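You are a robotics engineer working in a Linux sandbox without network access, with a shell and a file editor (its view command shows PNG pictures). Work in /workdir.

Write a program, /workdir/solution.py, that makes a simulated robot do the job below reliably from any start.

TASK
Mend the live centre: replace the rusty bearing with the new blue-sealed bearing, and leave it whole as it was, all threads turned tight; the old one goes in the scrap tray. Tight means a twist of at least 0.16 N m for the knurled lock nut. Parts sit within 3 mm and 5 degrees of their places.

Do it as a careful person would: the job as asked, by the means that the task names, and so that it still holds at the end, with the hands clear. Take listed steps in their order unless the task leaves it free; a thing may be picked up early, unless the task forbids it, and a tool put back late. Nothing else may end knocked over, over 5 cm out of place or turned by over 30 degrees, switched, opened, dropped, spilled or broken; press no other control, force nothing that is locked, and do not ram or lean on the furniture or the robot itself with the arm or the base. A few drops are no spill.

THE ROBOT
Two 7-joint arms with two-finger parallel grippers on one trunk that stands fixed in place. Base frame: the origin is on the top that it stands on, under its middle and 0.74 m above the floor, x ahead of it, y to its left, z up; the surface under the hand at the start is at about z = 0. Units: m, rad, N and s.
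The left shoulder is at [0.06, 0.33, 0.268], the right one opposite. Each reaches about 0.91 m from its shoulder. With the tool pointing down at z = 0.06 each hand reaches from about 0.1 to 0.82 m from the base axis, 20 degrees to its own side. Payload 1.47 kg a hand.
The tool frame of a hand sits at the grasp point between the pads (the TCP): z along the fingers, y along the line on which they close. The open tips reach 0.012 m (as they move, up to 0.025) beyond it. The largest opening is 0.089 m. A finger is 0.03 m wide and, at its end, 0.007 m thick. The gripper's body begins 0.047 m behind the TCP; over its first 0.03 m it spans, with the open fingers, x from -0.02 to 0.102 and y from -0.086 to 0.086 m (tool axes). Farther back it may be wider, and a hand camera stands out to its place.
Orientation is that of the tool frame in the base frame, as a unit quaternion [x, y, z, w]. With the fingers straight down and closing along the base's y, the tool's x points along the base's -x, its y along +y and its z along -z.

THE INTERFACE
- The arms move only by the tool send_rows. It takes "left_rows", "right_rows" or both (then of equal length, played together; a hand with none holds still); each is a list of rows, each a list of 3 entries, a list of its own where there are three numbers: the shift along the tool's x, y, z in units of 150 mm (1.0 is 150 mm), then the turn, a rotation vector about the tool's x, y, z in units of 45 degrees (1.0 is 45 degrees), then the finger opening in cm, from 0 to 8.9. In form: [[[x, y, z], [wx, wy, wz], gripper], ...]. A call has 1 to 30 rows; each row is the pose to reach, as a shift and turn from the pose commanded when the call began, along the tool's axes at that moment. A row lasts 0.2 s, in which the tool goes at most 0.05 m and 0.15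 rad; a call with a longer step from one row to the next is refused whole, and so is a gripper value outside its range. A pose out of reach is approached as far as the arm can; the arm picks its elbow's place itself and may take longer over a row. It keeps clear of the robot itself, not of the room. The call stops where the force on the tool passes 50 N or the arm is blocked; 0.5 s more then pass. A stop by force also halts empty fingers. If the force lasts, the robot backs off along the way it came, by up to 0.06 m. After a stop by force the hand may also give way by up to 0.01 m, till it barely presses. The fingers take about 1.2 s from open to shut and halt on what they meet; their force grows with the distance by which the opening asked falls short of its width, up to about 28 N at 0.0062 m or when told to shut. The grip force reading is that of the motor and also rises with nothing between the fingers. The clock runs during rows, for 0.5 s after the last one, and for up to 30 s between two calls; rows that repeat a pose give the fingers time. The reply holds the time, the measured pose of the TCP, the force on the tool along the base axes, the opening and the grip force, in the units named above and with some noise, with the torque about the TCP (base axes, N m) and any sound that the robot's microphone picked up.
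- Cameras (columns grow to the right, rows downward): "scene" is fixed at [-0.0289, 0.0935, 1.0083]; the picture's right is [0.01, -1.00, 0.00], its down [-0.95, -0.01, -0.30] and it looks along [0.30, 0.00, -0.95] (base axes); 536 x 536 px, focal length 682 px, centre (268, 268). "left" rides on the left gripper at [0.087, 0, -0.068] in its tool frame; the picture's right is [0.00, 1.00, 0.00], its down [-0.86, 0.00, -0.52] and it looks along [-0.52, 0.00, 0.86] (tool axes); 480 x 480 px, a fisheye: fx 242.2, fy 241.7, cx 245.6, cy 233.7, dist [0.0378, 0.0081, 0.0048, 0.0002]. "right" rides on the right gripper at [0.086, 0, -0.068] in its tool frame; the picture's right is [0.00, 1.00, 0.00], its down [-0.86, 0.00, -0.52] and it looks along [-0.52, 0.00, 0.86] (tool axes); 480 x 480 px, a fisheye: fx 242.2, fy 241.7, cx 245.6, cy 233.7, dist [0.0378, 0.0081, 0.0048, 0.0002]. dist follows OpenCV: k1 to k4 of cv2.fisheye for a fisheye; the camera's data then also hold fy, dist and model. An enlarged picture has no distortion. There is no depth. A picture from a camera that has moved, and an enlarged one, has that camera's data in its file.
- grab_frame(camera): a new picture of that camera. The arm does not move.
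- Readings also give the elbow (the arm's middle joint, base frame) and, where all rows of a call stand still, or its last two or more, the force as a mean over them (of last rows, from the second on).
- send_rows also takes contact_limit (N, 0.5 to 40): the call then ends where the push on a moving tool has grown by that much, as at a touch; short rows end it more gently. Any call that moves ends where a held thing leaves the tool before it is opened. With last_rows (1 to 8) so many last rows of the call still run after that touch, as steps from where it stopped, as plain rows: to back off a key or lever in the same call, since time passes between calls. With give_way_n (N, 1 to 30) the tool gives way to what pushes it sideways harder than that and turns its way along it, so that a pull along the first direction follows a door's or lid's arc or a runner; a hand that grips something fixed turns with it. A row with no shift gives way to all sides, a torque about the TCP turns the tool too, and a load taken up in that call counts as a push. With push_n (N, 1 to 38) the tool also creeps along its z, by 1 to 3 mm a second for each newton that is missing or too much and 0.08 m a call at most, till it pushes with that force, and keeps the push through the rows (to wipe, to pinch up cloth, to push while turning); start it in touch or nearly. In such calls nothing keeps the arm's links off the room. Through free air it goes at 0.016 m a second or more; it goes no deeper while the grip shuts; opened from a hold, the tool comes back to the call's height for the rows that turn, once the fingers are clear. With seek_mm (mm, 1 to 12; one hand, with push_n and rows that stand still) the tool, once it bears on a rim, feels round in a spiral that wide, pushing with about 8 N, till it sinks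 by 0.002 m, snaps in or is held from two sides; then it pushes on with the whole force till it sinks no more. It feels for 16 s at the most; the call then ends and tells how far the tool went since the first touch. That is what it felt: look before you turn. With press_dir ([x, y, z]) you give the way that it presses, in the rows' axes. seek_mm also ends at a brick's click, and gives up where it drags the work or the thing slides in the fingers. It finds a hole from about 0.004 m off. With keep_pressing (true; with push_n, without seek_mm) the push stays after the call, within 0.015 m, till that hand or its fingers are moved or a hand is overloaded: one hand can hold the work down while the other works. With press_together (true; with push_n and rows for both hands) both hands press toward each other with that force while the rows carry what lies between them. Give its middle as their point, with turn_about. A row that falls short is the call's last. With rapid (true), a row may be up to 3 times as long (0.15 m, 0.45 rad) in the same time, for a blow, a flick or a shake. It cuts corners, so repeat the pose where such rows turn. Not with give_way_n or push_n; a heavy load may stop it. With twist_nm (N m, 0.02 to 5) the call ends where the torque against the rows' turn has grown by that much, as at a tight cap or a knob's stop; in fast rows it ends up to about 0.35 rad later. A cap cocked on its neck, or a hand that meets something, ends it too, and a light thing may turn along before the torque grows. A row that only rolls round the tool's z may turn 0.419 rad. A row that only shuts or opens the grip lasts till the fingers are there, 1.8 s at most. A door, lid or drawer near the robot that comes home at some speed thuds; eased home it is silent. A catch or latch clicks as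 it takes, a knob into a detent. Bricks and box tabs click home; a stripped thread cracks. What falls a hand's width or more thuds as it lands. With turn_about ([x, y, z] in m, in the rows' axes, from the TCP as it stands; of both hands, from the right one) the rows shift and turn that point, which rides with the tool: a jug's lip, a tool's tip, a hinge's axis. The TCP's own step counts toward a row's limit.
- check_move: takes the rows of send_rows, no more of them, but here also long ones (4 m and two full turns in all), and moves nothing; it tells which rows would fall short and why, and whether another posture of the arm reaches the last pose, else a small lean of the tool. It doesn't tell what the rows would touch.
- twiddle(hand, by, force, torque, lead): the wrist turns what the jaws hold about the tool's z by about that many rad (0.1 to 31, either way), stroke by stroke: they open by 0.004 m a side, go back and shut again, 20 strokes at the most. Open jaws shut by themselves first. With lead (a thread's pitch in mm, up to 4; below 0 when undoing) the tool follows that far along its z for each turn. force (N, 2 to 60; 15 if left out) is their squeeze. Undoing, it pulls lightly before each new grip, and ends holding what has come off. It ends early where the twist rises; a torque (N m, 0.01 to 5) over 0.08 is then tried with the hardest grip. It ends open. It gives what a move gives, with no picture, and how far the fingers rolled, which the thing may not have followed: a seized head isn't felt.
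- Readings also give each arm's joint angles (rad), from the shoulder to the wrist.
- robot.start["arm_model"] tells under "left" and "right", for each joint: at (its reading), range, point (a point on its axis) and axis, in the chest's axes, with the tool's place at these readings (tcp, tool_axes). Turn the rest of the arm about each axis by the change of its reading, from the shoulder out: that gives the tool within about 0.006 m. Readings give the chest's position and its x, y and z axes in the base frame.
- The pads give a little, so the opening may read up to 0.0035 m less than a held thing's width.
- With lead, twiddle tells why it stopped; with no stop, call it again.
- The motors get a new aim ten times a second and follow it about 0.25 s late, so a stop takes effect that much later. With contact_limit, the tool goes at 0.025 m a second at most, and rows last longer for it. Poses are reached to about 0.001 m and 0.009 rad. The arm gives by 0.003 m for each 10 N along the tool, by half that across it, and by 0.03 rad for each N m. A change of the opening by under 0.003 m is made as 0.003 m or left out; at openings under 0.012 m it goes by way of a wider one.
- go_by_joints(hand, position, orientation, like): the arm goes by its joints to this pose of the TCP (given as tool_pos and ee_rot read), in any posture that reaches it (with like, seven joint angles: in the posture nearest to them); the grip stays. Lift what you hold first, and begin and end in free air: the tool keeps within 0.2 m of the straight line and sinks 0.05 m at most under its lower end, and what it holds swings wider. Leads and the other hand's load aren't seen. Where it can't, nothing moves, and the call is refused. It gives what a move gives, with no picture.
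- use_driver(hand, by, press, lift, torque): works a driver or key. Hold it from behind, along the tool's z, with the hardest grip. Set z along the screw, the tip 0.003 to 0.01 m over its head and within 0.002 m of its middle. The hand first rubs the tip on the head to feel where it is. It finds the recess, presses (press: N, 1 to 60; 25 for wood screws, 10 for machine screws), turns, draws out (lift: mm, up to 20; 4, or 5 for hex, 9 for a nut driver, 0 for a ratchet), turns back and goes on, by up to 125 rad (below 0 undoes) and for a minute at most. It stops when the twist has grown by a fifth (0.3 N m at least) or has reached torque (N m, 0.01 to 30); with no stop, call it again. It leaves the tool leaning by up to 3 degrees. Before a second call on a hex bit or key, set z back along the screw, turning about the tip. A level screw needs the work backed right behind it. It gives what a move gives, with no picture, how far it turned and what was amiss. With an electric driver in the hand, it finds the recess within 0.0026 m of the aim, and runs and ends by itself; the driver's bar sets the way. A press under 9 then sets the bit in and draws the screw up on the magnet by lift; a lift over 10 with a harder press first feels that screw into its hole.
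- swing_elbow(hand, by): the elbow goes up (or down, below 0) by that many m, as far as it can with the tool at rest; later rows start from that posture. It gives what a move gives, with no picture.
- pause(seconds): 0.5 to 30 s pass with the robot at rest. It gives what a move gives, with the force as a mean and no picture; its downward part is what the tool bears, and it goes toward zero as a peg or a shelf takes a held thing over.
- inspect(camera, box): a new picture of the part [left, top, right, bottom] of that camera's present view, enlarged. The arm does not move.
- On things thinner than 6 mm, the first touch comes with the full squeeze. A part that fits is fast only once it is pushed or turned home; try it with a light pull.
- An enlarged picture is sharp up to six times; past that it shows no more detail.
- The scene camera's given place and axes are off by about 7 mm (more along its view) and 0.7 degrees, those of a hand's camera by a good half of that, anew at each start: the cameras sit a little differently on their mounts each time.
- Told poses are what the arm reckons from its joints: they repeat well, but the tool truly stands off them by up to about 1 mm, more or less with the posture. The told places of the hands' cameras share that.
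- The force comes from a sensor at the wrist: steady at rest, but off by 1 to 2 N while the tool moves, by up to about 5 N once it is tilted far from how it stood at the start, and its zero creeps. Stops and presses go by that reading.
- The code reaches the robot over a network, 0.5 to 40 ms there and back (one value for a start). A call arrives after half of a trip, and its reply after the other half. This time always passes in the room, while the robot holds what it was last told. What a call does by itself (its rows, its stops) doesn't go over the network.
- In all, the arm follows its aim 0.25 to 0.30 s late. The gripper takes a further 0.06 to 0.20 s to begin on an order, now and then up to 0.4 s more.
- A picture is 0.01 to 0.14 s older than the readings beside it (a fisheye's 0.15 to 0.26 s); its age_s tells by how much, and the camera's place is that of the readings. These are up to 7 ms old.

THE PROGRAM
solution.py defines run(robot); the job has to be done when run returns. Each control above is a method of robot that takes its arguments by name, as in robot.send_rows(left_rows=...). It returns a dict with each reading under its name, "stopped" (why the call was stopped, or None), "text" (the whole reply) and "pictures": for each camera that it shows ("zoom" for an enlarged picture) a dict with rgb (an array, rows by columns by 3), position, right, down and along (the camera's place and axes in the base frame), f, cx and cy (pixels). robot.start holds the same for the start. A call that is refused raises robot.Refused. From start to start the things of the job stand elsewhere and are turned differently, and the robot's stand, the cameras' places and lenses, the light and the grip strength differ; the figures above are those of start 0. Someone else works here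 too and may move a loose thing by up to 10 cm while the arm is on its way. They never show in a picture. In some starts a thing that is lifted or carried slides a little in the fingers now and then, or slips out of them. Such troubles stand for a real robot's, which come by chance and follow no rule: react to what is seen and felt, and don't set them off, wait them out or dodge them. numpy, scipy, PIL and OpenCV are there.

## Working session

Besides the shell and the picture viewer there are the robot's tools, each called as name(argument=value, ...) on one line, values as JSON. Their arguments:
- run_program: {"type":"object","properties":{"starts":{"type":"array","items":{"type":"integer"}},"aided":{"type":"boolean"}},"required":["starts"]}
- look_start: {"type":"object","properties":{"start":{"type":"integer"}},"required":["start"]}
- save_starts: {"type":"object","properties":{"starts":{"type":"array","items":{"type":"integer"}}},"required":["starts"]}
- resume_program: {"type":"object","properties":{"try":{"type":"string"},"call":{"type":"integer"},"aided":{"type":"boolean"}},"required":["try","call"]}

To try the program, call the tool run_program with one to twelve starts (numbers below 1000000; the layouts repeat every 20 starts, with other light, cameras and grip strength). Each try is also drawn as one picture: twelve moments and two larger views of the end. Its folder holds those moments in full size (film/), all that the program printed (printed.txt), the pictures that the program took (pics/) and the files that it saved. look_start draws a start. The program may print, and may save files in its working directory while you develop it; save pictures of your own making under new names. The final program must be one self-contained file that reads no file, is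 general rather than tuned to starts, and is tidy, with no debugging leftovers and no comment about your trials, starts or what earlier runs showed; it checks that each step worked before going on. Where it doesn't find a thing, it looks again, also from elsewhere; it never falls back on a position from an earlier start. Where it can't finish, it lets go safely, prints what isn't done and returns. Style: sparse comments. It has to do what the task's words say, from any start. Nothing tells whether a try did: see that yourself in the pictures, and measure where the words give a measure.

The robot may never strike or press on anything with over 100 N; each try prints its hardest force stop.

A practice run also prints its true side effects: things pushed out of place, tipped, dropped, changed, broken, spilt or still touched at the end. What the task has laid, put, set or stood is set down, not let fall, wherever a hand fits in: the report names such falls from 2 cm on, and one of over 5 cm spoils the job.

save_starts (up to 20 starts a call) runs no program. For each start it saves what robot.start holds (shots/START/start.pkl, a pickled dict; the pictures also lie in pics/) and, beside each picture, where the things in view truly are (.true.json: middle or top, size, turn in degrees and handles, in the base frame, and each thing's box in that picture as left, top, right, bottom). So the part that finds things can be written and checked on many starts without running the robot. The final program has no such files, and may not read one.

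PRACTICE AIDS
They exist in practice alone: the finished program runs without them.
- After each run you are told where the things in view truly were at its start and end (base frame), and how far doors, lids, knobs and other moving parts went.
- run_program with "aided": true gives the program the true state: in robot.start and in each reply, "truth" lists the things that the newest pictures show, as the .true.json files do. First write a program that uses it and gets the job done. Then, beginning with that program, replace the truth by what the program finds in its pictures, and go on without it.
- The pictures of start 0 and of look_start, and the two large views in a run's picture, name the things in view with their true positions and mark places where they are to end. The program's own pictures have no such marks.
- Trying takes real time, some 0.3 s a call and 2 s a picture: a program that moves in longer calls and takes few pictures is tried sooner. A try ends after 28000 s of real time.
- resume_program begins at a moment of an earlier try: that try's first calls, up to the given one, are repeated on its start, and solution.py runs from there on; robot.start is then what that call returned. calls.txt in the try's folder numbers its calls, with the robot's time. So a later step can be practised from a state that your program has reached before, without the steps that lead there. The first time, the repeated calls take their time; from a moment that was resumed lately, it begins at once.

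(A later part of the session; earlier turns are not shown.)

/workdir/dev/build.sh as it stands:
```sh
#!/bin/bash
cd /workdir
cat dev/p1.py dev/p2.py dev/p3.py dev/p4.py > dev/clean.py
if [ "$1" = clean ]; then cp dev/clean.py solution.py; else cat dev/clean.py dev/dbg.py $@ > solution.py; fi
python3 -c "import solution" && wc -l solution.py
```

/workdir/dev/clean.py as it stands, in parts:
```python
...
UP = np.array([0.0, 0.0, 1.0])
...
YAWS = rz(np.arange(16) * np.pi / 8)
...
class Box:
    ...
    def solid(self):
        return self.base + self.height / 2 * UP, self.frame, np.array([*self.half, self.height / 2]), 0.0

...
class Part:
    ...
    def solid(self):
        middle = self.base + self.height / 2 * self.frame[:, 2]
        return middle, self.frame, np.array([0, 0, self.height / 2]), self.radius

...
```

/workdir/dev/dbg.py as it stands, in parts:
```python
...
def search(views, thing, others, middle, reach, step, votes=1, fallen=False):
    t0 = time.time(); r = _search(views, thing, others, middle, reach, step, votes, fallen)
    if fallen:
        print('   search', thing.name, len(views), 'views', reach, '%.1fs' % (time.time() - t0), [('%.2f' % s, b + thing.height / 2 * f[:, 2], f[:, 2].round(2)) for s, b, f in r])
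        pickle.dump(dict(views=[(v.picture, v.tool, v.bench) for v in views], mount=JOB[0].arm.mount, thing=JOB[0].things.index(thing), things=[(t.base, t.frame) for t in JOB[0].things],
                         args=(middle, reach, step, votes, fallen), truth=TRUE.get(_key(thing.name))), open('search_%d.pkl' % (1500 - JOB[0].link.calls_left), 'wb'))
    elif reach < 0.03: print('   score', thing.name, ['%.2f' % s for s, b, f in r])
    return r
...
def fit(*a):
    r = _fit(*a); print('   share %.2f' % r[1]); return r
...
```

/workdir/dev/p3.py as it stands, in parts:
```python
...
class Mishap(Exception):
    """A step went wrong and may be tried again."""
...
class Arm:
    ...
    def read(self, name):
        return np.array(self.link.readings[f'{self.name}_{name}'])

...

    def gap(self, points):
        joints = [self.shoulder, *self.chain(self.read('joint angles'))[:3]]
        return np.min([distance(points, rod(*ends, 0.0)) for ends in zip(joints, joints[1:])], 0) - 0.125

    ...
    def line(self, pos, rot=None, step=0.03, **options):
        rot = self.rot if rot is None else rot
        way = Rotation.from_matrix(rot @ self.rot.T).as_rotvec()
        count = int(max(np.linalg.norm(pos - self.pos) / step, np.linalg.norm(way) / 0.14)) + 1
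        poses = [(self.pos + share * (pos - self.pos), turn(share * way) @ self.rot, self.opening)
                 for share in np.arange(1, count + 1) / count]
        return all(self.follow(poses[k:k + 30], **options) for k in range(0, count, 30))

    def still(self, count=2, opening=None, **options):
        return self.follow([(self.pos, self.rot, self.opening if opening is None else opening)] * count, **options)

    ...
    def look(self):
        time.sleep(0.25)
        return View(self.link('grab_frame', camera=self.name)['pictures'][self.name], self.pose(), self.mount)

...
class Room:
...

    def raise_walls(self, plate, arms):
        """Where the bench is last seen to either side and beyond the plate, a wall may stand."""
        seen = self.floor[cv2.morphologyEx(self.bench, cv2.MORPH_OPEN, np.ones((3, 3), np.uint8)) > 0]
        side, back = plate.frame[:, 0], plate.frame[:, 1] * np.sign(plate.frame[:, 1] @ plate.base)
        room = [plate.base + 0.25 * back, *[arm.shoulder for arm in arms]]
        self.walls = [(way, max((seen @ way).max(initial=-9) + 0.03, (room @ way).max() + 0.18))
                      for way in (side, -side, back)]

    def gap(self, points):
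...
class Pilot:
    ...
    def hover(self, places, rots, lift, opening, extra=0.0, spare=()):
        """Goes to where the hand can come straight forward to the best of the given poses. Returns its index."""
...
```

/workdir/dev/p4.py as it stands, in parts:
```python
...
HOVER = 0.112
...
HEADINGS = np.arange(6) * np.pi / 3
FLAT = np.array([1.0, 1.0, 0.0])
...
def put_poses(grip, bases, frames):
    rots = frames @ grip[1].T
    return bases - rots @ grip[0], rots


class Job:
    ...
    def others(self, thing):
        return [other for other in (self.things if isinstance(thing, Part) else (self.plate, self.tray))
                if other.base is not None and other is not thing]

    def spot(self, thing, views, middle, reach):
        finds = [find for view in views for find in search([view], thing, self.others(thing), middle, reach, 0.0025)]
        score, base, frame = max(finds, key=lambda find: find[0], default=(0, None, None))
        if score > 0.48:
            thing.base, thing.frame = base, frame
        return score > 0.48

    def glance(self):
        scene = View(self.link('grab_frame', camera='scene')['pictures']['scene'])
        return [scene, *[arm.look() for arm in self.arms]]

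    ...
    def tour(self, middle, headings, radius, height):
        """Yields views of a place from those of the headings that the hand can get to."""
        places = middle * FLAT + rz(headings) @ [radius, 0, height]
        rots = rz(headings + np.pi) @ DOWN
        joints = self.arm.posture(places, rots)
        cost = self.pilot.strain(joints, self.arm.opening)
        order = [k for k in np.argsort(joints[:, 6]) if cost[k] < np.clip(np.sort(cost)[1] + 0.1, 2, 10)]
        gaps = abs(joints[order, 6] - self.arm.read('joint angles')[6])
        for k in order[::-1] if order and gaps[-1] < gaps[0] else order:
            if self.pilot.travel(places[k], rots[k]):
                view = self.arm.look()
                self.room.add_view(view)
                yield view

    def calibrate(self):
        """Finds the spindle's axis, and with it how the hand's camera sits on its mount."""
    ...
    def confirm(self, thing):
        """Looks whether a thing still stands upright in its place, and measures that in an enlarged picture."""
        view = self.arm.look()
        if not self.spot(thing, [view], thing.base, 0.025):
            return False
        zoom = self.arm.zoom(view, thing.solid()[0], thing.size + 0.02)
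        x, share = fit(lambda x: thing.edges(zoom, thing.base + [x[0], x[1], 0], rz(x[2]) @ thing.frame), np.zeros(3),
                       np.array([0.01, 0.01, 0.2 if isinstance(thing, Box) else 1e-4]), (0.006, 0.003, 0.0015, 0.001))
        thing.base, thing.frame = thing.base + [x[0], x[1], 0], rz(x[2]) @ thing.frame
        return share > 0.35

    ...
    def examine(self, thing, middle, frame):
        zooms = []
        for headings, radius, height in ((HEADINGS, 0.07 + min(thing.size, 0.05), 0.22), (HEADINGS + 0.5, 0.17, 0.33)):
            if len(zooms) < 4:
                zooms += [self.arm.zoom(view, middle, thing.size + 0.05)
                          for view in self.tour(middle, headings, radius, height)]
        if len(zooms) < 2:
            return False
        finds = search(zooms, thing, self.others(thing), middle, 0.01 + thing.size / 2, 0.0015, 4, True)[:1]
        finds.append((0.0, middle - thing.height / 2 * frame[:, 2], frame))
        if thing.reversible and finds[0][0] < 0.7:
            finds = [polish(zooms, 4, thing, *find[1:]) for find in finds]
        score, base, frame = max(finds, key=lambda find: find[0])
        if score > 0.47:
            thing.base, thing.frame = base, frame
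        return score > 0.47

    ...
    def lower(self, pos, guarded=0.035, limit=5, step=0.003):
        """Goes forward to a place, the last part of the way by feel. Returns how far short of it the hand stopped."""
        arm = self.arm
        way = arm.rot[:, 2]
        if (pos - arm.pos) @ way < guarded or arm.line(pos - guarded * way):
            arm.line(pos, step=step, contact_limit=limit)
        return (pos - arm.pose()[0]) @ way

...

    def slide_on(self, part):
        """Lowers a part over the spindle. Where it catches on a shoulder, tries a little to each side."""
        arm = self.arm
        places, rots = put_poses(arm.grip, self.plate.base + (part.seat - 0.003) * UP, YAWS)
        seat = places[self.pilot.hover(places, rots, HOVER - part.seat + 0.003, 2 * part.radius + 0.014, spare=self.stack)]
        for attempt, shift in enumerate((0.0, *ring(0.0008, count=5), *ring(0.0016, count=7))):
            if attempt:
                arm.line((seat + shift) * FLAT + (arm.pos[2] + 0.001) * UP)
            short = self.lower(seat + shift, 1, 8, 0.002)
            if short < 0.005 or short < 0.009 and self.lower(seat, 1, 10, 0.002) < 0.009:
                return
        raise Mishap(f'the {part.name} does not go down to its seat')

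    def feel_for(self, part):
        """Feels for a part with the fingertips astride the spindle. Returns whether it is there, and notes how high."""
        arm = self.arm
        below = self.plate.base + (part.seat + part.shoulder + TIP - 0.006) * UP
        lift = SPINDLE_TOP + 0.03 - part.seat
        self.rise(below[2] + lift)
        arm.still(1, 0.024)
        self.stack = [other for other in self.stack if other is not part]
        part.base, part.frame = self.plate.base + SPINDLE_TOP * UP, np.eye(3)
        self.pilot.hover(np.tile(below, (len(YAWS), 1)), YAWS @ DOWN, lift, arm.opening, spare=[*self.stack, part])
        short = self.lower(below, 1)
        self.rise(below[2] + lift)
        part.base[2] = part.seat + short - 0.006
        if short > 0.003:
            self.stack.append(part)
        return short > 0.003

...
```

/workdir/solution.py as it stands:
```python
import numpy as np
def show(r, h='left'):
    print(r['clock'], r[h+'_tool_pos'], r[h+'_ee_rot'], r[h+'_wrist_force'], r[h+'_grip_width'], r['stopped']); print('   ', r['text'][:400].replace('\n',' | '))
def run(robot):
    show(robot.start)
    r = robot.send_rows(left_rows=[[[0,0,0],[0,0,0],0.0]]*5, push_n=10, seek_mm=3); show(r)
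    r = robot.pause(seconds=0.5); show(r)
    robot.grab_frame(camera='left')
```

```bash
cd /workdir; python3 - <<'E'
p=open('dev/p3.py').read()
old=p[p.index("    def raise_walls"):p.index("    def gap(self, points):\n        if self.field")]
new='''    def raise_walls(self, plate, arms):
        """Where the bench is last seen on either side, a wall may stand; so may one well behind the plate."""
        seen = self.floor[cv2.morphologyEx(self.bench, cv2.MORPH_OPEN, np.ones((3, 3), np.uint8)) > 0]
        side, back = plate.frame[:, 0], plate.frame[:, 1] * np.sign(plate.frame[:, 1] @ plate.base)
        walls = [(way, (seen @ way).max(initial=-9) + 0.03) for way in (side, -side)] + [(back, plate.base @ back + 0.53)]
        self.walls = [(way, max(offset, *[arm.shoulder @ way + 0.18 for arm in arms])) for way, offset in walls]

'''
p=p.replace(old,new)
open('dev/p3.py','w').write(p)

p=open('dev/p4.py').read()
old=p[p.index("    def spot(self"):p.index("    def glance(self")]
new='''    def spot(self, thing, views, middle, reach, step=0.0025, least=0.48):
        finds = [find for view in views for find in search([view], thing, self.others(thing), middle, reach, step)]
        score, base, frame = max(finds, key=lambda find: find[0], default=(0, None, None))
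        if score > least:
            thing.base, thing.frame = base, frame
        return score > least

'''
p=p.replace(old,new)
old=p[p.index("        view = self.arm.look()\n        if not self.spot(thing"):p.index("        x, share = fit(lambda x")]
new='''        view = self.arm.look()
        zoom = self.arm.zoom(view, thing.solid()[0], thing.size + 0.03)
        if not self.spot(thing, [view, zoom], thing.base, 0.025, 0.001, 0.7 if thing is self.tray else 0.4):
            return False
'''
p=p.replace(old,new)
p=p.replace("0.2 if isinstance(thing, Box) else 1e-4","0.2 if thing is self.tray else 1e-4")
old=p[p.index("        for headings, radius, height in ((HEADINGS, 0.07"):p.index("        if len(zooms) < 2:")]
new='''        for headings, radius, height in ((HEADINGS, 0.095, 0.22), (HEADINGS + 0.5, 0.175, 0.33)):
            if len(zooms) < 4:
                zooms += [self.arm.zoom(view, middle, thing.size + 0.05)
                          for view in self.tour(middle, headings, radius - thing.size, height)]
'''
p=p.replace(old,new)
old=p[p.index("    def slide_on(self"):p.index("    def feel_for(self")]
new='''    def slide_on(self, part):
        """Lowers a part over the spindle. Where it catches on a shoulder, feels round for the way on."""
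        arm = self.arm
        places, rots = put_poses(arm.grip, self.plate.base + (part.seat - 0.003) * UP, YAWS)
        best = self.pilot.hover(places, rots, HOVER - part.seat + 0.003, 2 * part.radius + 0.014, spare=self.stack)
        seat = places[best]
        for width in (3, 3, 5):
            if self.lower(seat, 1, 8, 0.002) > 0.005:
                arm.still(5, push_n=10, seek_mm=width)
            if arm.pos[2] < seat[2] + 0.009:
                return
            arm.line(seat * FLAT + (arm.pos[2] + 0.005) * UP, rots[best])
        raise Mishap(f'the {part.name} does not go down to its seat')

'''
p=p.replace(old,new)
open('dev/p4.py','w').write(p)
E
dev/build.sh
```

```text
1341 solution.py
```

run_program(starts=[34,28,38,43,44,46,47,52])

```text
start 34: the program ran to its end; ended at 548 s after 367 calls; force stops 0; side effects: centre bearing old was dropped, not set down; picture: runs/020_start34/film.png
truly, at the start (base frame, m): blue-sealed bearing middle [0.044, 0.141, 0.006], turned 24.0 degrees; cone head middle [0.141, -0.057, 0.076], turned -45.0 degrees; centre scrap top [0.354, -0.269, 0.004], turned -45.0 degrees; red valve middle [0.523, -0.424, 0.038], turned -45.0 degrees; blue valve middle [0.481, -0.382, 0.038], turned -45.0 degrees; leaflet middle [0.355, 0.022, 0.133], turned -35.0 degrees; yellow valve middle [0.566, -0.466, 0.038], turned -45.0 degrees; valve block middle [0.523, -0.424, 0.008], turned -45.0 degrees; scrap tray middle [0.354, -0.269, 0.014], turned -45.0 degrees
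truly, at the end (base frame, m): blue-sealed bearing middle [0.044, 0.141, 0.006], turned 24.0 degrees; brass spacer middle [-0.077, -0.085, 0.009], turned 17.0 degrees; red-sealed bearing middle [0.049, -0.096, 0.006], turned -23.0 degrees; cone head middle [0.268, -0.153, 0.044], turned -90.0 degrees; knurled lock nut middle [-0.034, -0.129, 0.007], turned 64.0 degrees; rusty bearing middle [0.41, -0.322, 0.021], turned -91.0 degrees; centre scrap top [0.356, -0.269, 0.004], turned -45.0 degrees; scrap tray middle [0.356, -0.269, 0.014], turned -45.0 degrees; blue valve middle [0.481, -0.382, 0.038], turned -45.0 degrees; red valve middle [0.523, -0.424, 0.038], turned -45.0 degrees; valve block middle [0.523, -0.424, 0.008], turned -45.0 degrees; leaflet middle [0.355, 0.022, 0.133], turned -35.0 degrees; yellow valve middle [0.566, -0.466, 0.038], turned -45.0 degrees
[0.2, -0.2, 0.0] Tz=0.000 w=0.0240  
      #342 520.4 go_b p=[0.3595, -0.4099, 0.2996] yaw=-120 tilt=0.2 F=[0.3, -0.3, 0.0] Tz=0.000 w=0.0240  
   search rusty bearing 5 views 0.5 3.3s [('0.98', array([ 0.41  , -0.3231,  0.021 ]), array([-0.71,  0.71,  0.  ])), ('0.46', array([ 0.502 , -0.3991,  0.021 ]), array([1., 0., 0.])), ('0.35', array([ 0.478 , -0.3791,  0.006 ]), array([0., 0., 1.])), ('0.33', array([ 0.544 , -0.4391,  0.021 ]), array([-0.71,  0.71,  0.  ]))]
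      #344 525.2 go_b p=[0.3732, -0.3863, 0.2197] yaw=-120 tilt=0.1 F=[0.3, -0.3, 0.0] Tz=0.000 w=0.0240  
      #347 527.5 go_b p=[0.4473, -0.3866, 0.2199] yaw=-60 tilt=0.1 F=[0.2, -0.4, -0.1] Tz=0.000 w=0.0240  
      #350 529.6 go_b p=[0.483, -0.3229, 0.2205] yaw=0 tilt=0.1 F=[0.8, -0.6, 0.0] Tz=0.000 w=0.0240  
      #353 531.4 go_b p=[0.4831, -0.3229, 0.4203] yaw=-0 tilt=0.3 F=[0.5, -0.2, 0.0] Tz=0.010 w=0.0240  
      #354 533.1 go_b p=[0.4467, -0.2591, 0.42] yaw=60 tilt=0.0 F=[0.4, -0.3, -0.1] Tz=0.010 w=0.0240  
      #355 534.5 go_b p=[0.4463, -0.2593, 0.2197] yaw=60 tilt=0.2 F=[0.3, -0.3, -0.1] Tz=0.000 w=0.0240  
      #358 536.8 go_b p=[0.3732, -0.2596, 0.2197] yaw=120 tilt=0.0 F=[0.4, -0.5, -0.3] Tz=-0.010 w=0.0240  
   search rusty bearing 5 views 0.020920164833920778 0.3s [('0.71', array([ 0.407, -0.32 ,  0.021]), array([-0.71,  0.71,  0.  ]))]
   examine rusty bearing True [ 0.41   -0.3231  0.021 ]  [-0.7071  0.7071  0.    ]
>> scrap rusty bearing t=537 #360
>> pick_up rusty bearing t=537 #360
      #361 538.7 send1 p=[0.3733, -0.2599, 0.2195] yaw=120 tilt=0.0 F=[0.5, -0.2, -0.1] Tz=0.000 w=0.0660  
      #362 540.2 go_b p=[0.3733, -0.2859, 0.1397] yaw=135 tilt=23.0 F=[0.4, -0.1, -0.1] Tz=-0.010 w=0.0660  
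   hover right [ 0.3734 -0.2863  0.1394] strain 0.00 q [ 0.314 -0.524 -0.002  2.862 -0.572  0.696 -1.616]
      #364 541.2 send2 p=[0.3897, -0.3022, 0.0864] yaw=135 tilt=22.8 F=[0.5, -0.2, 0.1] Tz=-0.010 w=0.0660  
      #365 544.8 send18 p=[0.4007, -0.3125, 0.0496] yaw=135 tilt=23.0 F=[0.3, -0.1, 0.0] Tz=0.000 w=0.0660 {'contact_limit': 5} stopped in row 15 (right hand): the force on the tool change
Trying again: the fingers met something on the way to the rusty bearing.
Giving up: the rusty bearing could not be handled. Not done: put the rusty bearing in the scrap tray; fit the blue bearing; fit the spacer; fit the red bearing; fit the lock nut; fit the cone head.
      #366 547.7 send12 p=[0.3535, -0.2656, 0.2071] yaw=135 tilt=22.9 F=[0.4, -0.1, -0.3] Tz=-0.020 w=0.0660

start 28: the program ran to its end; ended at 558 s after 333 calls; force stops 0; side effects: none; picture: runs/020_start28/film.png
truly, at the start (base frame, m): blue-sealed bearing middle [0.163, 0.048, 0.006], turned -150.0 degrees; cone head middle [0.21, -0.09, 0.076], turned -90.0 degrees; centre scrap top [0.21, -0.39, 0.004], turned -90.0 degrees; leaflet middle [0.475, -0.079, 0.133], turned -106.0 degrees; blue valve middle [0.22, -0.56, 0.038], turned -90.0 degrees; red valve middle [0.22, -0.62, 0.038], turned -90.0 degrees; yellow valve middle [0.22, -0.68, 0.038], turned -90.0 degrees; valve block middle [0.22, -0.62, 0.008], turned -90.0 degrees; leaflet middle [0.489, -0.78, 0.133], turned -90.0 degrees; scrap tray middle [0.21, -0.39, 0.014], turned -90.0 degrees
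truly, at the end (base frame, m): blue-sealed bearing middle [0.21, -0.09, 0.042], turned -173.0 degrees; cone head middle [0.21, -0.09, 0.076], turned -112.0 degrees; rusty bearing middle [0.209, -0.389, 0.01], turned -114.0 degrees; centre scrap top [0.21, -0.39, 0.004], turned -90.0 degrees; leaflet middle [0.475, -0.079, 0.133], turned -106.0 degrees; scrap tray middle [0.21, -0.39, 0.014], turned -90.0 degrees
  0.916 -0.88 ]
      #314 513.9 send1 p=[0.2828, 0.0856, 0.1512] yaw=112 tilt=0.2 F=[0.0, 0.1, -0.4] Tz=-0.010 w=0.0764  
      #315 520.5 send30 p=[0.2831, 0.0863, 0.0618] yaw=112 tilt=0.2 F=[-0.1, 0.1, -0.3] Tz=-0.010 w=0.0764 {'contact_limit': 5} 
      #316 521.8 send4 p=[0.2834, 0.086, 0.0498] yaw=112 tilt=0.2 F=[0.1, 0.0, -0.3] Tz=-0.010 w=0.0764 {'contact_limit': 5} 
      #317 523.9 send2 p=[0.2834, 0.0861, 0.05] yaw=112 tilt=0.2 F=[-0.2, -0.5, 0.5] Tz=-0.030 w=0.0521  
>> centre cone head t=524 #317
      #318 526.6 send5 p=[0.2835, 0.0859, 0.0497] yaw=-158 tilt=0.3 F=[0.0, 0.2, -0.5] Tz=-0.010 w=0.0636  
      #319 529.0 send2 p=[0.2837, 0.0858, 0.0497] yaw=-158 tilt=0.4 F=[1.3, 0.9, -0.3] Tz=-0.020 w=0.0521  
      #320 531.1 send8 p=[0.2826, 0.0859, 0.1619] yaw=-158 tilt=0.2 F=[0.0, 0.2, -6.7] Tz=-0.010 w=0.0521  
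      #321 532.6 go_b p=[0.2108, -0.0899, 0.1614] yaw=-158 tilt=0.1 F=[0.1, 0.1, -6.6] Tz=0.000 w=0.0521  
   hover right [ 0.2109 -0.0897  0.162 ] strain 0.00 q [ 1.016 -0.581 -0.007  2.763 -0.003  0.96  -2.519]
      #323 539.2 send30 p=[0.2108, -0.0899, 0.1028] yaw=-158 tilt=0.2 F=[0.1, 0.3, -6.2] Tz=-0.010 w=0.0521 {'contact_limit': 8} 
      #324 542.3 send12 p=[0.211, -0.0901, 0.0819] yaw=-158 tilt=0.0 F=[0.3, 1.0, -6.1] Tz=0.000 w=0.0521 {'contact_limit': 8} stopped in row 12 (right hand): the force on the tool change
      #325 543.7 send2 p=[0.2109, -0.0902, 0.0819] yaw=-158 tilt=0.1 F=[0.0, 0.2, -0.2] Tz=-0.010 w=0.0655  
      #326 545.4 send6 p=[0.2108, -0.0896, 0.171] yaw=-158 tilt=0.1 F=[0.0, 0.4, -0.5] Tz=-0.010 w=0.0655  
      #327 546.6 send3 p=[0.2109, -0.0894, 0.2144] yaw=-158 tilt=0.1 F=[-0.3, 0.2, -0.2] Tz=-0.010 w=0.0655  
      #328 547.9 send1 p=[0.211, -0.0895, 0.2143] yaw=-158 tilt=0.0 F=[-0.1, 0.3, -0.4] Tz=-0.010 w=0.0235  
      #329 548.7 send1 p=[0.211, -0.0895, 0.2143] yaw=-158 tilt=0.0 F=[0.0, 0.4, -0.4] Tz=-0.010 w=0.0235  
   hover right [ 0.2107 -0.0897  0.2142] strain 0.00 q [ 1.023 -0.651 -0.012  2.651 -0.009  1.141 -2.515]
      #331 555.0 send29 p=[0.2111, -0.0894, 0.1343] yaw=-158 tilt=0.1 F=[0.0, -0.3, 0.3] Tz=-0.010 w=0.0235 {'contact_limit': 5} stopped in row 29 (right hand): the force on the tool change
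      #332 556.8 send6 p=[0.2104, -0.0896, 0.2154] yaw=-158 tilt=0.2 F=[-0.1, 0.1, -0.1] Tz=-0.020 w=0.0235  
   felt cone head True 0.6 mm over its seat
The live centre is mended.
      #333 557.5 send1 p=[0.2102, -0.0899, 0.2205] yaw=-158 tilt=0.1 F=[0.0, 0.1, -0.4] Tz=-0.010 w=0.0235

start 38: the program ran to its end; ended at 594 s after 376 calls; force stops 0; side effects: none; picture: runs/020_start38/film.png
truly, at the start (base frame, m): blue-sealed bearing middle [0.23, 0.402, 0.006], turned 118.0 degrees; cone head middle [0.26, 0.16, 0.076], turned -90.0 degrees; centre scrap top [0.26, -0.14, 0.004], turned -90.0 degrees; leaflet middle [0.516, 0.045, 0.133], turned -89.0 degrees; scrap tray middle [0.26, -0.14, 0.014], turned -90.0 degrees
truly, at the end (base frame, m): blue-sealed bearing middle [0.26, 0.16, 0.042], turned 145.0 degrees; brass spacer middle [0.26, 0.16, 0.057], turned -135.0 degrees; red-sealed bearing middle [0.26, 0.16, 0.072], turned -45.0 degrees; cone head middle [0.26, 0.16, 0.076], turned 158.0 degrees; knurled lock nut middle [0.26, 0.16, 0.084], turned 14.0 degrees; rusty bearing middle [0.26, -0.141, 0.01], turned -180.0 degrees; centre scrap top [0.26, -0.14, 0.004], turned -90.0 degrees; leaflet middle [0.516, 0.045, 0.133], turned -89.0 degrees; scrap tray middle [0.26, -0.14, 0.014], turned -90.0 degrees; leaflet middle [0.539, -0.53, 0.133], turned -90.0 degrees
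 0.3909 0.162 ] strain 0.00 q [-0.204 -0.511  0.002  2.716 -0.002  0.935  0.976]
      #357 551.7 send1 p=[0.3542, 0.3909, 0.1509] yaw=68 tilt=0.2 F=[-0.1, 0.5, -0.6] Tz=0.010 w=0.0756  
      #358 558.2 send30 p=[0.3546, 0.391, 0.0622] yaw=68 tilt=0.2 F=[0.1, 0.4, -0.3] Tz=0.010 w=0.0756 {'contact_limit': 5} 
      #359 559.6 send4 p=[0.354, 0.3908, 0.0504] yaw=68 tilt=0.2 F=[0.0, 0.5, -0.2] Tz=0.010 w=0.0756 {'contact_limit': 5} 
      #360 561.6 send2 p=[0.3545, 0.3908, 0.0507] yaw=67 tilt=0.2 F=[0.2, 1.1, -0.3] Tz=0.020 w=0.0521  
>> centre cone head t=562 #360
      #361 563.6 send5 p=[0.3541, 0.3909, 0.0503] yaw=158 tilt=0.1 F=[0.2, 0.5, -0.3] Tz=0.000 w=0.0637  
      #362 565.1 send2 p=[0.3544, 0.3909, 0.0504] yaw=158 tilt=0.1 F=[0.2, 0.7, 0.0] Tz=0.030 w=0.0521  
      #363 567.2 send8 p=[0.354, 0.3904, 0.1626] yaw=158 tilt=0.1 F=[0.0, 0.8, -6.2] Tz=0.000 w=0.0521  
      #364 569.2 go_b p=[0.2595, 0.16, 0.1622] yaw=45 tilt=0.2 F=[-0.1, 0.9, -6.0] Tz=0.000 w=0.0521  
   hover left [0.2604 0.1601 0.162 ] strain 0.00 q [ 0.674 -0.679  0.035  2.82   0.023  1.004  1.473]
      #366 575.7 send30 p=[0.2603, 0.1594, 0.1026] yaw=45 tilt=0.2 F=[0.1, 1.0, -6.1] Tz=0.000 w=0.0521 {'contact_limit': 8} 
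      #367 579.0 send12 p=[0.2603, 0.1602, 0.0824] yaw=45 tilt=0.3 F=[-0.3, 1.0, -5.1] Tz=0.000 w=0.0521 {'contact_limit': 8} stopped in row 12 (left hand): the force on the tool changed
      #368 580.4 send2 p=[0.2603, 0.1602, 0.0823] yaw=45 tilt=0.2 F=[0.0, 0.6, -0.4] Tz=0.010 w=0.0656  
      #369 582.1 send6 p=[0.2607, 0.1607, 0.1717] yaw=45 tilt=0.3 F=[0.1, 0.6, -0.3] Tz=0.000 w=0.0656  
      #370 583.2 send3 p=[0.2601, 0.1599, 0.2141] yaw=45 tilt=0.2 F=[0.1, 0.7, 0.0] Tz=0.000 w=0.0656  
      #371 584.6 send1 p=[0.2603, 0.1597, 0.2143] yaw=45 tilt=0.2 F=[0.0, 0.8, -0.3] Tz=0.010 w=0.0240  
      #372 585.3 send1 p=[0.2602, 0.1597, 0.2143] yaw=45 tilt=0.2 F=[0.0, 0.8, -0.3] Tz=0.010 w=0.0240  
   hover left [0.2603 0.16   0.2142] strain 0.00 q [ 0.66  -0.74   0.04   2.7    0.028  1.185  1.459]
      #374 591.7 send29 p=[0.2607, 0.1597, 0.1333] yaw=45 tilt=0.2 F=[-0.5, 0.9, 1.1] Tz=0.000 w=0.0243 {'contact_limit': 5} stopped in row 29 (left hand): the force on the tool changed
      #375 593.5 send6 p=[0.2597, 0.1598, 0.2143] yaw=45 tilt=0.2 F=[0.0, 0.6, -0.1] Tz=0.000 w=0.0240  
   felt cone head True -0.4 mm over its seat
The live centre is mended.
      #376 594.2 send1 p=[0.2609, 0.1603, 0.2202] yaw=45 tilt=0.2 F=[0.1, 0.4, -0.5] Tz=0.000 w=0.0240

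start 43: the program ran to its end; ended at 635 s after 403 calls; force stops 0; side effects: none; picture: runs/020_start43/film.png
truly, at the start (base frame, m): blue-sealed bearing middle [0.392, 0.158, 0.006], turned -57.0 degrees; cone head middle [0.26, 0.16, 0.076], turned -90.0 degrees; centre scrap top [0.26, -0.14, 0.004], turned -90.0 degrees; leaflet middle [0.581, 0.134, 0.133], turned -90.0 degrees; scrap tray middle [0.26, -0.14, 0.014], turned -90.0 degrees
truly, at the end (base frame, m): blue-sealed bearing middle [0.26, 0.16, 0.042], turned -56.0 degrees; brass spacer middle [0.26, 0.16, 0.057], turned -158.0 degrees; red-sealed bearing middle [0.26, 0.16, 0.072], turned -135.0 degrees; cone head middle [0.26, 0.159, 0.076], turned -113.0 degrees; knurled lock nut middle [0.26, 0.16, 0.084], turned 44.0 degrees; rusty bearing middle [0.261, -0.139, 0.01], turned -157.0 degrees; centre scrap top [0.26, -0.14, 0.004], turned -90.0 degrees; leaflet middle [0.581, 0.134, 0.133], turned -90.0 degrees; scrap tray middle [0.26, -0.14, 0.014], turned -90.0 degrees; leaflet middle [0.539, -0.53, 0.133], turned -90.0 degrees
02  2.71   0.     0.934  0.97 ]
      #384 592.0 send1 p=[0.3561, 0.3914, 0.1507] yaw=67 tilt=0.0 F=[0.3, 0.0, -0.6] Tz=-0.010 w=0.0756  
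      #385 598.6 send30 p=[0.3564, 0.3915, 0.0614] yaw=67 tilt=0.0 F=[0.1, -0.5, -0.7] Tz=-0.020 w=0.0756 {'contact_limit': 5} 
      #386 600.0 send4 p=[0.3562, 0.3914, 0.0499] yaw=67 tilt=0.1 F=[0.1, -0.4, -0.5] Tz=-0.010 w=0.0756 {'contact_limit': 5} 
      #387 601.5 send2 p=[0.3559, 0.3914, 0.0499] yaw=67 tilt=0.1 F=[0.0, -0.3, 0.0] Tz=-0.040 w=0.0522  
>> centre cone head t=602 #387
      #388 603.5 send5 p=[0.3557, 0.3914, 0.0496] yaw=158 tilt=0.0 F=[0.0, -0.3, -0.5] Tz=-0.010 w=0.0637  
      #389 605.8 send2 p=[0.3564, 0.3914, 0.0496] yaw=158 tilt=0.0 F=[-0.1, -1.1, -0.5] Tz=-0.030 w=0.0522  
      #390 608.0 send8 p=[0.3565, 0.3921, 0.1628] yaw=158 tilt=0.1 F=[0.4, -0.2, -6.6] Tz=-0.020 w=0.0522  
      #391 609.9 go_b p=[0.2603, 0.1595, 0.162] yaw=112 tilt=0.3 F=[0.2, -0.1, -6.3] Tz=-0.020 w=0.0522  
   hover left [0.2606 0.1597 0.162 ] strain 0.00 q [ 0.66  -0.675  0.044  2.819  0.035  1.002  2.639]
      #393 616.5 send30 p=[0.2604, 0.1598, 0.1024] yaw=113 tilt=0.3 F=[-0.1, -0.1, -6.5] Tz=-0.010 w=0.0522 {'contact_limit': 8} 
      #394 619.9 send12 p=[0.2603, 0.1599, 0.0818] yaw=113 tilt=0.3 F=[0.0, -0.4, -6.4] Tz=-0.020 w=0.0522 {'contact_limit': 8} stopped in row 12 (left hand): the force on the tool changed
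      #395 621.2 send2 p=[0.2607, 0.1597, 0.0817] yaw=113 tilt=0.3 F=[0.0, -0.2, -0.4] Tz=-0.030 w=0.0655  
      #396 623.0 send6 p=[0.2606, 0.1597, 0.1711] yaw=113 tilt=0.2 F=[0.0, -0.4, -0.7] Tz=-0.020 w=0.0655  
      #397 624.2 send3 p=[0.2603, 0.1597, 0.2139] yaw=113 tilt=0.2 F=[0.0, -0.3, -0.7] Tz=-0.020 w=0.0655  
      #398 625.8 send1 p=[0.2604, 0.1596, 0.2138] yaw=113 tilt=0.3 F=[0.0, -0.4, -0.7] Tz=-0.030 w=0.0241  
      #399 626.5 send1 p=[0.2604, 0.1596, 0.2139] yaw=113 tilt=0.3 F=[0.0, -0.2, -0.7] Tz=-0.030 w=0.0241  
   hover left [0.2604 0.1602 0.2142] strain 0.00 q [ 0.632 -0.74   0.061  2.702  0.047  1.183  2.625]
      #401 632.9 send29 p=[0.2608, 0.1596, 0.1336] yaw=113 tilt=0.3 F=[0.5, -0.1, 0.5] Tz=-0.010 w=0.0241 {'contact_limit': 5} stopped in row 29 (left hand): the force on the tool changed
      #402 634.7 send6 p=[0.2602, 0.1604, 0.2145] yaw=113 tilt=0.2 F=[0.0, -0.4, -0.7] Tz=-0.020 w=0.0241  
   felt cone head True -0.1 mm over its seat
The live centre is mended.
      #403 635.5 send1 p=[0.2601, 0.1601, 0.2207] yaw=113 tilt=0.2 F=[0.1, -0.2, -0.4] Tz=-0.020 w=0.0241

start 44: the program ran to its end; ended at 581 s after 353 calls; force stops 0; side effects: none; picture: runs/020_start44/film.png
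truly, at the start (base frame, m): blue-sealed bearing middle [0.187, 0.207, 0.006], turned 82.0 degrees; cone head middle [0.26, 0.16, 0.076], turned -90.0 degrees; centre scrap top [0.26, -0.14, 0.004], turned -90.0 degrees; leaflet middle [0.547, 0.143, 0.133], turned -83.0 degrees; scrap tray middle [0.26, -0.14, 0.014], turned -90.0 degrees
truly, at the end (base frame, m): blue-sealed bearing middle [0.26, 0.16, 0.042], turned 125.0 degrees; cone head middle [0.26, 0.16, 0.076], turned -135.0 degrees; rusty bearing middle [0.26, -0.14, 0.01], turned -108.0 degrees; centre scrap top [0.26, -0.14, 0.004], turned -90.0 degrees; leaflet middle [0.547, 0.143, 0.133], turned -83.0 degrees; scrap tray middle [0.26, -0.14, 0.014], turned -90.0 degrees
 Tz=-0.010 w=0.0765  
      #333 540.4 send30 p=[0.1117, 0.1008, 0.0614] yaw=45 tilt=0.1 F=[0.6, -0.3, 0.6] Tz=0.000 w=0.0765 {'contact_limit': 5} 
      #334 541.7 send4 p=[0.1118, 0.1001, 0.0497] yaw=45 tilt=0.1 F=[0.8, -0.3, 0.8] Tz=0.000 w=0.0765 {'contact_limit': 5} 
      #335 543.3 send2 p=[0.112, 0.1, 0.0498] yaw=45 tilt=0.1 F=[0.8, -0.1, 1.1] Tz=-0.010 w=0.0518  
>> centre cone head t=543 #335
      #336 545.2 send5 p=[0.1113, 0.1002, 0.0496] yaw=135 tilt=0.3 F=[0.5, -0.2, 0.3] Tz=0.000 w=0.0637  
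      #337 547.8 send2 p=[0.1117, 0.1, 0.0495] yaw=135 tilt=0.2 F=[0.6, -0.2, 0.7] Tz=-0.020 w=0.0518  
      #338 550.7 send8 p=[0.1116, 0.1008, 0.1616] yaw=135 tilt=0.2 F=[0.8, -0.1, -5.3] Tz=0.000 w=0.0518  
      #339 551.8 go_b p=[0.1118, 0.1004, 0.2] yaw=135 tilt=0.2 F=[0.8, 0.1, -5.2] Tz=0.000 w=0.0518  
      #340 553.8 go_b p=[0.2596, 0.1599, 0.2006] yaw=112 tilt=0.3 F=[0.7, -0.4, -5.3] Tz=0.000 w=0.0518  
      #341 555.4 go_b p=[0.2598, 0.1604, 0.1619] yaw=112 tilt=0.3 F=[0.6, -0.4, -5.4] Tz=0.000 w=0.0518  
   hover right [0.2599 0.1604 0.162 ] strain 0.00 q [ 1.204  0.26  -0.023  1.909  0.01   0.969 -0.787]
      #343 562.0 send30 p=[0.2598, 0.1601, 0.103] yaw=112 tilt=0.3 F=[0.8, -0.5, -5.2] Tz=0.000 w=0.0518 {'contact_limit': 8} 
      #344 564.9 send12 p=[0.2599, 0.1601, 0.0815] yaw=112 tilt=0.1 F=[0.0, -1.5, -0.5] Tz=-0.030 w=0.0518 {'contact_limit': 8} 
      #345 566.6 send2 p=[0.2598, 0.1599, 0.0815] yaw=112 tilt=0.3 F=[0.6, -0.3, 1.0] Tz=0.000 w=0.0656  
      #346 568.6 send7 p=[0.2601, 0.1604, 0.1708] yaw=112 tilt=0.3 F=[0.8, -0.4, 0.7] Tz=-0.010 w=0.0656  
      #347 569.7 send3 p=[0.2598, 0.1605, 0.215] yaw=112 tilt=0.3 F=[1.0, -0.1, 0.5] Tz=0.000 w=0.0656  
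      #348 571.0 send1 p=[0.2596, 0.1606, 0.2147] yaw=112 tilt=0.3 F=[0.8, -0.3, 0.5] Tz=0.000 w=0.0240  
      #349 571.7 send1 p=[0.2596, 0.1606, 0.2147] yaw=112 tilt=0.3 F=[0.8, -0.3, 0.6] Tz=0.000 w=0.0240  
   hover right [0.2599 0.1602 0.2142] strain 0.00 q [ 1.164  0.206  0.021  1.826 -0.003  1.107 -0.777]
      #351 578.2 send29 p=[0.2598, 0.1609, 0.134] yaw=112 tilt=0.3 F=[-0.5, -0.9, 0.8] Tz=-0.010 w=0.0243 {'contact_limit': 5} stopped in row 29 (right hand): the force on the tool change
      #352 579.9 send6 p=[0.2597, 0.1601, 0.2151] yaw=112 tilt=0.3 F=[0.6, -0.1, 0.6] Tz=0.000 w=0.0240  
   felt cone head True 0.3 mm over its seat
The live centre is mended.
      #353 580.6 send1 p=[0.2597, 0.1601, 0.2204] yaw=112 tilt=0.3 F=[0.8, -0.3, 0.7] Tz=0.000 w=0.0240

start 46: the program ran to its end; ended at 563 s after 344 calls; force stops 0; side effects: none; picture: runs/020_start46/film.png
truly, at the start (base frame, m): blue-sealed bearing middle [0.3, 0.215, 0.006], turned 130.0 degrees; cone head middle [0.21, 0.01, 0.076], turned -90.0 degrees; centre scrap top [0.21, -0.29, 0.004], turned -90.0 degrees; leaflet middle [0.532, 0.034, 0.133], turned -97.0 degrees; scrap tray middle [0.21, -0.29, 0.014], turned -90.0 degrees; blue valve middle [0.22, -0.46, 0.038], turned -90.0 degrees
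truly, at the end (base frame, m): blue-sealed bearing middle [0.21, 0.01, 0.042], turned 39.0 degrees; brass spacer middle [0.21, 0.01, 0.057], turned -129.0 degrees; red-sealed bearing middle [0.21, 0.01, 0.072], turned -69.0 degrees; cone head middle [0.21, 0.009, 0.076], turned -90.0 degrees; knurled lock nut middle [0.21, 0.01, 0.084], turned 30.0 degrees; rusty bearing middle [0.21, -0.285, 0.01], turned 21.0 degrees; centre scrap top [0.21, -0.285, 0.004], turned -90.0 degrees; leaflet middle [0.532, 0.034, 0.133], turned -97.0 degrees; scrap tray middle [0.21, -0.285, 0.014], turned -90.0 degrees
2 -2.421]
      #320 520.1 send1 p=[0.0959, -0.1403, 0.1507] yaw=135 tilt=0.2 F=[-0.8, -0.5, -0.6] Tz=0.000 w=0.0760  
      #321 526.8 send30 p=[0.0951, -0.1405, 0.0621] yaw=135 tilt=0.1 F=[-0.4, -0.7, -0.1] Tz=0.000 w=0.0760 {'contact_limit': 5} 
      #322 528.1 send4 p=[0.0951, -0.1408, 0.0502] yaw=135 tilt=0.1 F=[-0.6, -0.4, -0.4] Tz=0.000 w=0.0760 {'contact_limit': 5} 
      #323 529.9 send2 p=[0.095, -0.141, 0.0502] yaw=135 tilt=0.1 F=[-0.7, -0.1, 0.6] Tz=-0.010 w=0.0520  
>> centre cone head t=530 #323
      #324 531.8 send5 p=[0.0951, -0.1407, 0.0498] yaw=-135 tilt=0.2 F=[-0.5, -0.5, -0.3] Tz=-0.010 w=0.0636  
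      #325 533.9 send2 p=[0.0953, -0.1406, 0.0498] yaw=-135 tilt=0.3 F=[-1.2, -0.7, -0.3] Tz=-0.030 w=0.0520  
      #326 536.0 send8 p=[0.0951, -0.1404, 0.1619] yaw=-135 tilt=0.3 F=[-0.5, -0.5, -6.5] Tz=0.000 w=0.0520  
      #327 537.4 go_b p=[0.2107, 0.011, 0.1616] yaw=-135 tilt=0.3 F=[-0.4, -0.5, -6.3] Tz=0.000 w=0.0520  
   hover left [0.211  0.0105 0.162 ] strain 0.00 q [ 1.11  -0.307  0.016  2.557  0.012  0.892 -1.234]
      #329 543.9 send30 p=[0.2105, 0.0108, 0.1027] yaw=-135 tilt=0.3 F=[-0.6, -0.5, -6.2] Tz=0.000 w=0.0520 {'contact_limit': 8} 
      #330 547.2 send12 p=[0.2106, 0.0106, 0.0818] yaw=-135 tilt=0.2 F=[-0.4, -0.6, -6.3] Tz=0.000 w=0.0520 {'contact_limit': 8} stopped in row 12 (left hand): the force on the tool changed
      #331 548.5 send2 p=[0.2107, 0.0104, 0.0817] yaw=-135 tilt=0.3 F=[-0.6, -0.7, -0.4] Tz=0.000 w=0.0656  
      #332 550.3 send6 p=[0.2106, 0.0108, 0.1712] yaw=-135 tilt=0.3 F=[-0.6, -0.5, -0.5] Tz=0.000 w=0.0656  
      #333 551.4 send3 p=[0.211, 0.01, 0.2144] yaw=-135 tilt=0.3 F=[-0.3, -0.4, -0.2] Tz=0.000 w=0.0656  
      #334 553.0 send1 p=[0.2109, 0.0101, 0.2145] yaw=-135 tilt=0.1 F=[-0.5, -0.6, -0.4] Tz=0.000 w=0.0240  
      #335 553.7 send1 p=[0.2109, 0.0101, 0.2145] yaw=-135 tilt=0.1 F=[-0.5, -0.4, -0.4] Tz=0.000 w=0.0240  
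   hover left [0.2107 0.0102 0.2142] strain 0.00 q [ 1.087 -0.38   0.04   2.457  0.014  1.063 -1.236]
      #337 560.1 send29 p=[0.2105, 0.01, 0.1331] yaw=-135 tilt=0.1 F=[-0.3, -1.0, -0.1] Tz=-0.010 w=0.0248 {'contact_limit': 5} stopped in row 29 (left hand): the force on the tool changed
      #338 561.9 send6 p=[0.2106, 0.0098, 0.2146] yaw=-135 tilt=0.2 F=[-0.6, -0.4, -0.6] Tz=-0.010 w=0.0240  
   felt cone head True -0.6 mm over its seat
The live centre is mended.
      #339 562.6 send1 p=[0.2102, 0.0105, 0.22] yaw=-135 tilt=0.1 F=[-0.5, -0.5, -0.5] Tz=-0.010 w=0.0240

start 47: the program ran to its end; ended at 847 s after 571 calls; force stops 0; side effects: centre head on the floor; picture: runs/020_start47/film.png
truly, at the start (base frame, m): blue-sealed bearing middle [0.038, 0.796, 0.006], turned -71.0 degrees; cone head middle [0.21, 0.51, 0.076], turned -90.0 degrees; centre scrap top [0.21, 0.21, 0.004], turned -90.0 degrees; leaflet middle [0.489, -0.18, 0.133], turned -90.0 degrees; red valve middle [0.22, -0.02, 0.038], turned -90.0 degrees; blue valve middle [0.22, 0.04, 0.038], turned -90.0 degrees; yellow valve middle [0.22, -0.08, 0.038], turned -90.0 degrees; valve block middle [0.22, -0.02, 0.008], turned -90.0 degrees
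truly, at the end (base frame, m): blue-sealed bearing middle [0.21, 0.51, 0.042], turned -139.0 degrees; brass spacer middle [0.21, 0.51, 0.057], turned -143.0 degrees; red-sealed bearing middle [0.21, 0.51, 0.072], turned -76.0 degrees; knurled lock nut middle [0.21, 0.51, 0.084], turned 75.0 degrees; rusty bearing middle [0.213, 0.209, 0.01], turned 67.0 degrees; centre scrap top [0.21, 0.21, 0.004], turned -90.0 degrees; scrap tray middle [0.21, 0.21, 0.014], turned -90.0 degrees; blue valve middle [0.22, 0.04, 0.038], turned -90.0 degrees; leaflet middle [0.444, 0.559, 0.133], turned -98.0 degrees; leaflet middle [0.489, -0.18, 0.133], turned -90.0 degrees

      #530 798.3 go_b p=[0.3305, 0.637, 0.2198] yaw=180 tilt=0.1 F=[-0.2, 0.4, 0.1] Tz=0.000 w=0.0237  
   search cone head 4 views 0.03576941016011038 0.3s []
   examine cone head False [0.3736 0.6372 0.026 ]  
      #533 801.0 go_b p=[0.0054, 0.5792, 0.3001] yaw=-120 tilt=0.3 F=[-0.2, 0.9, 0.1] Tz=0.000 w=0.0237  
      #535 803.5 go_b p=[-0.0443, 0.6655, 0.2997] yaw=180 tilt=0.2 F=[0.2, 0.6, 0.0] Tz=0.000 w=0.0237  
      #537 805.6 go_b p=[0.0065, 0.7523, 0.2998] yaw=120 tilt=0.2 F=[-0.2, 0.6, 0.1] Tz=0.010 w=0.0237  
      #539 807.7 go_b p=[0.1064, 0.7524, 0.2997] yaw=60 tilt=0.3 F=[-0.1, 0.4, 0.1] Tz=0.000 w=0.0237  
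      #541 809.8 go_b p=[0.1557, 0.6655, 0.2994] yaw=-0 tilt=0.3 F=[-0.1, 0.6, 0.1] Tz=0.000 w=0.0237  
      #543 812.2 go_b p=[0.1057, 0.5789, 0.2997] yaw=-60 tilt=0.3 F=[-0.2, 0.8, -0.1] Tz=0.000 w=0.0237  
   search cone head 6 views 0.5 10.9s [('0.44', array([0.3438, 0.4099, 0.026 ]), array([ 0.71, -0.71,  0.  ])), ('0.43', array([0.0258, 0.3639, 0.026 ]), array([ 0.92, -0.38,  0.  ])), ('0.42', array([0.4478, 0.7679, 0.026 ]), array([-0., -1.,  0.])), ('0.41', array([0.0618, 0.3979, 0.026 ]), array([-0., -1.,  0.]))]
      #545 825.7 go_b p=[0.3222, 0.3714, 0.2201] yaw=-120 tilt=0.1 F=[0.0, 0.4, -0.1] Tz=0.000 w=0.0237  
      #548 828.1 go_b p=[0.3658, 0.3717, 0.2198] yaw=-60 tilt=0.2 F=[-0.4, 0.1, 0.2] Tz=0.000 w=0.0237  
      #551 829.4 go_b p=[0.3656, 0.3717, 0.2501] yaw=-60 tilt=0.1 F=[0.2, 0.5, -0.1] Tz=0.000 w=0.0237  
      #552 833.3 go_b p=[0.3221, 0.4473, 0.2499] yaw=120 tilt=0.0 F=[-0.1, 0.6, 0.1] Tz=0.000 w=0.0237  
      #553 834.2 go_b p=[0.3224, 0.4471, 0.22] yaw=120 tilt=0.2 F=[0.0, 0.5, 0.5] Tz=0.000 w=0.0237  
      #556 836.6 go_b p=[0.3003, 0.4097, 0.22] yaw=-180 tilt=0.3 F=[-0.2, 0.3, -0.2] Tz=0.000 w=0.0237  
   search cone head 4 views 0.03576941016011038 0.3s []
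   examine cone head False [0.3438 0.4099 0.026 ]  
      #559 840.8 go_b p=[-0.0435, 0.4619, 0.3295] yaw=149 tilt=0.1 F=[0.1, 0.7, -0.1] Tz=0.000 w=0.0237  
      #562 842.7 go_b p=[0.0655, 0.5213, 0.3297] yaw=89 tilt=0.1 F=[-0.3, 0.3, -0.1] Tz=0.000 w=0.0237  
      #565 844.7 go_b p=[0.1704, 0.4566, 0.3298] yaw=28 tilt=0.1 F=[-0.3, 0.4, -0.2] Tz=0.000 w=0.0237  
      #568 846.8 go_b p=[0.1673, 0.3333, 0.3294] yaw=-31 tilt=0.1 F=[0.2, 1.0, 0.1] Tz=0.000 w=0.0237  
   search cone head 4 views 0.03576941016011038 0.2s []
   examine cone head False [0.0618 0.3979 0.026 ]  
Giving up: the cone head is not to be found. Not done: fit the cone head.

start 52: the program ran to its end; ended at 546 s after 337 calls; force stops 0; side effects: none; picture: runs/020_start52/film.png
truly, at the start (base frame, m): blue-sealed bearing middle [0.186, 0.07, 0.006], turned 159.0 degrees; cone head middle [0.21, -0.09, 0.076], turned -90.0 degrees; centre scrap top [0.21, -0.39, 0.004], turned -90.0 degrees; leaflet middle [0.474, -0.064, 0.133], turned -106.0 degrees; scrap tray middle [0.21, -0.39, 0.014], turned -90.0 degrees; blue valve middle [0.22, -0.56, 0.038], turned -90.0 degrees; red valve middle [0.22, -0.62, 0.038], turned -90.0 degrees; valve block middle [0.22, -0.62, 0.008], turned -90.0 degrees; yellow valve middle [0.22, -0.68, 0.038], turned -90.0 degrees
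truly, at the end (base frame, m): blue-sealed bearing middle [0.21, -0.09, 0.042], turned 158.0 degrees; cone head middle [0.209, -0.09, 0.076], turned -90.0 degrees; rusty bearing middle [0.212, -0.392, 0.01], turned 180.0 degrees; centre scrap top [0.21, -0.39, 0.004], turned -90.0 degrees; leaflet middle [0.474, -0.064, 0.133], turned -106.0 degrees; scrap tray middle [0.21, -0.39, 0.014], turned -90.0 degrees
.07   1.902 -0.017  0.97  -1.253]
      #318 503.6 send1 p=[0.305, 0.1408, 0.1508] yaw=135 tilt=0.3 F=[0.0, 0.2, 0.9] Tz=0.000 w=0.0763  
      #319 510.1 send30 p=[0.3059, 0.1408, 0.0617] yaw=135 tilt=0.3 F=[-0.1, 0.3, 0.3] Tz=0.010 w=0.0763 {'contact_limit': 5} 
      #320 511.4 send4 p=[0.3056, 0.1402, 0.0494] yaw=135 tilt=0.3 F=[0.0, 0.1, 0.2] Tz=0.000 w=0.0763 {'contact_limit': 5} 
      #321 513.2 send2 p=[0.3052, 0.1406, 0.0493] yaw=135 tilt=0.1 F=[0.4, -1.2, 0.3] Tz=-0.010 w=0.0519  
>> centre cone head t=513 #321
      #322 515.5 send5 p=[0.3055, 0.141, 0.05] yaw=-135 tilt=0.1 F=[0.3, 0.1, 0.1] Tz=-0.010 w=0.0635  
      #323 517.1 send2 p=[0.3051, 0.141, 0.05] yaw=-135 tilt=0.1 F=[0.5, 1.0, 0.1] Tz=-0.030 w=0.0519  
      #324 519.2 send8 p=[0.3051, 0.1406, 0.1614] yaw=-135 tilt=0.1 F=[-0.1, 0.2, -5.4] Tz=-0.010 w=0.0519  
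      #325 521.1 go_b p=[0.2101, -0.0906, 0.1614] yaw=-158 tilt=0.0 F=[-0.1, 0.2, -5.6] Tz=0.000 w=0.0519  
   hover right [ 0.2104 -0.0905  0.162 ] strain 0.00 q [ 1.014 -0.586 -0.003  2.768 -0.002  0.96  -2.522]
      #327 527.7 send30 p=[0.2103, -0.0906, 0.1021] yaw=-158 tilt=0.0 F=[-0.1, 0.0, -5.5] Tz=0.010 w=0.0519 {'contact_limit': 8} 
      #328 530.8 send12 p=[0.2104, -0.0909, 0.0819] yaw=-158 tilt=0.0 F=[0.0, -0.1, -5.1] Tz=0.000 w=0.0519 {'contact_limit': 8} stopped in row 12 (right hand): the force on the tool change
      #329 532.2 send2 p=[0.2104, -0.0909, 0.0818] yaw=-158 tilt=0.0 F=[0.1, -0.1, 0.4] Tz=0.000 w=0.0655  
      #330 533.9 send6 p=[0.2103, -0.0905, 0.1712] yaw=-158 tilt=0.0 F=[0.0, 0.3, 0.0] Tz=-0.010 w=0.0655  
      #331 535.0 send3 p=[0.2105, -0.0906, 0.2141] yaw=-158 tilt=0.0 F=[0.0, 0.3, 0.3] Tz=0.000 w=0.0655  
      #332 536.6 send1 p=[0.2106, -0.0905, 0.2142] yaw=-158 tilt=0.0 F=[0.0, 0.1, 0.2] Tz=-0.010 w=0.0241  
      #333 537.3 send1 p=[0.2106, -0.0905, 0.2142] yaw=-158 tilt=0.0 F=[-0.1, 0.1, 0.2] Tz=0.000 w=0.0241  
   hover right [ 0.2102 -0.0906  0.2142] strain 0.00 q [ 1.021 -0.656 -0.01   2.653 -0.007  1.145 -2.519]
      #335 543.7 send29 p=[0.2108, -0.0903, 0.1329] yaw=-158 tilt=0.0 F=[0.4, 1.1, 0.9] Tz=0.000 w=0.0244 {'contact_limit': 5} stopped in row 29 (right hand): the force on the tool change
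      #336 545.5 send6 p=[0.2105, -0.0908, 0.2148] yaw=-158 tilt=0.0 F=[0.1, 0.0, 0.3] Tz=-0.010 w=0.0241  
   felt cone head True -0.8 mm over its seat
The live centre is mended.
      #337 546.2 send1 p=[0.2105, -0.091, 0.2205] yaw=-158 tilt=0.0 F=[-0.2, 0.2, 0.2] Tz=-0.010 w=0.0241
```

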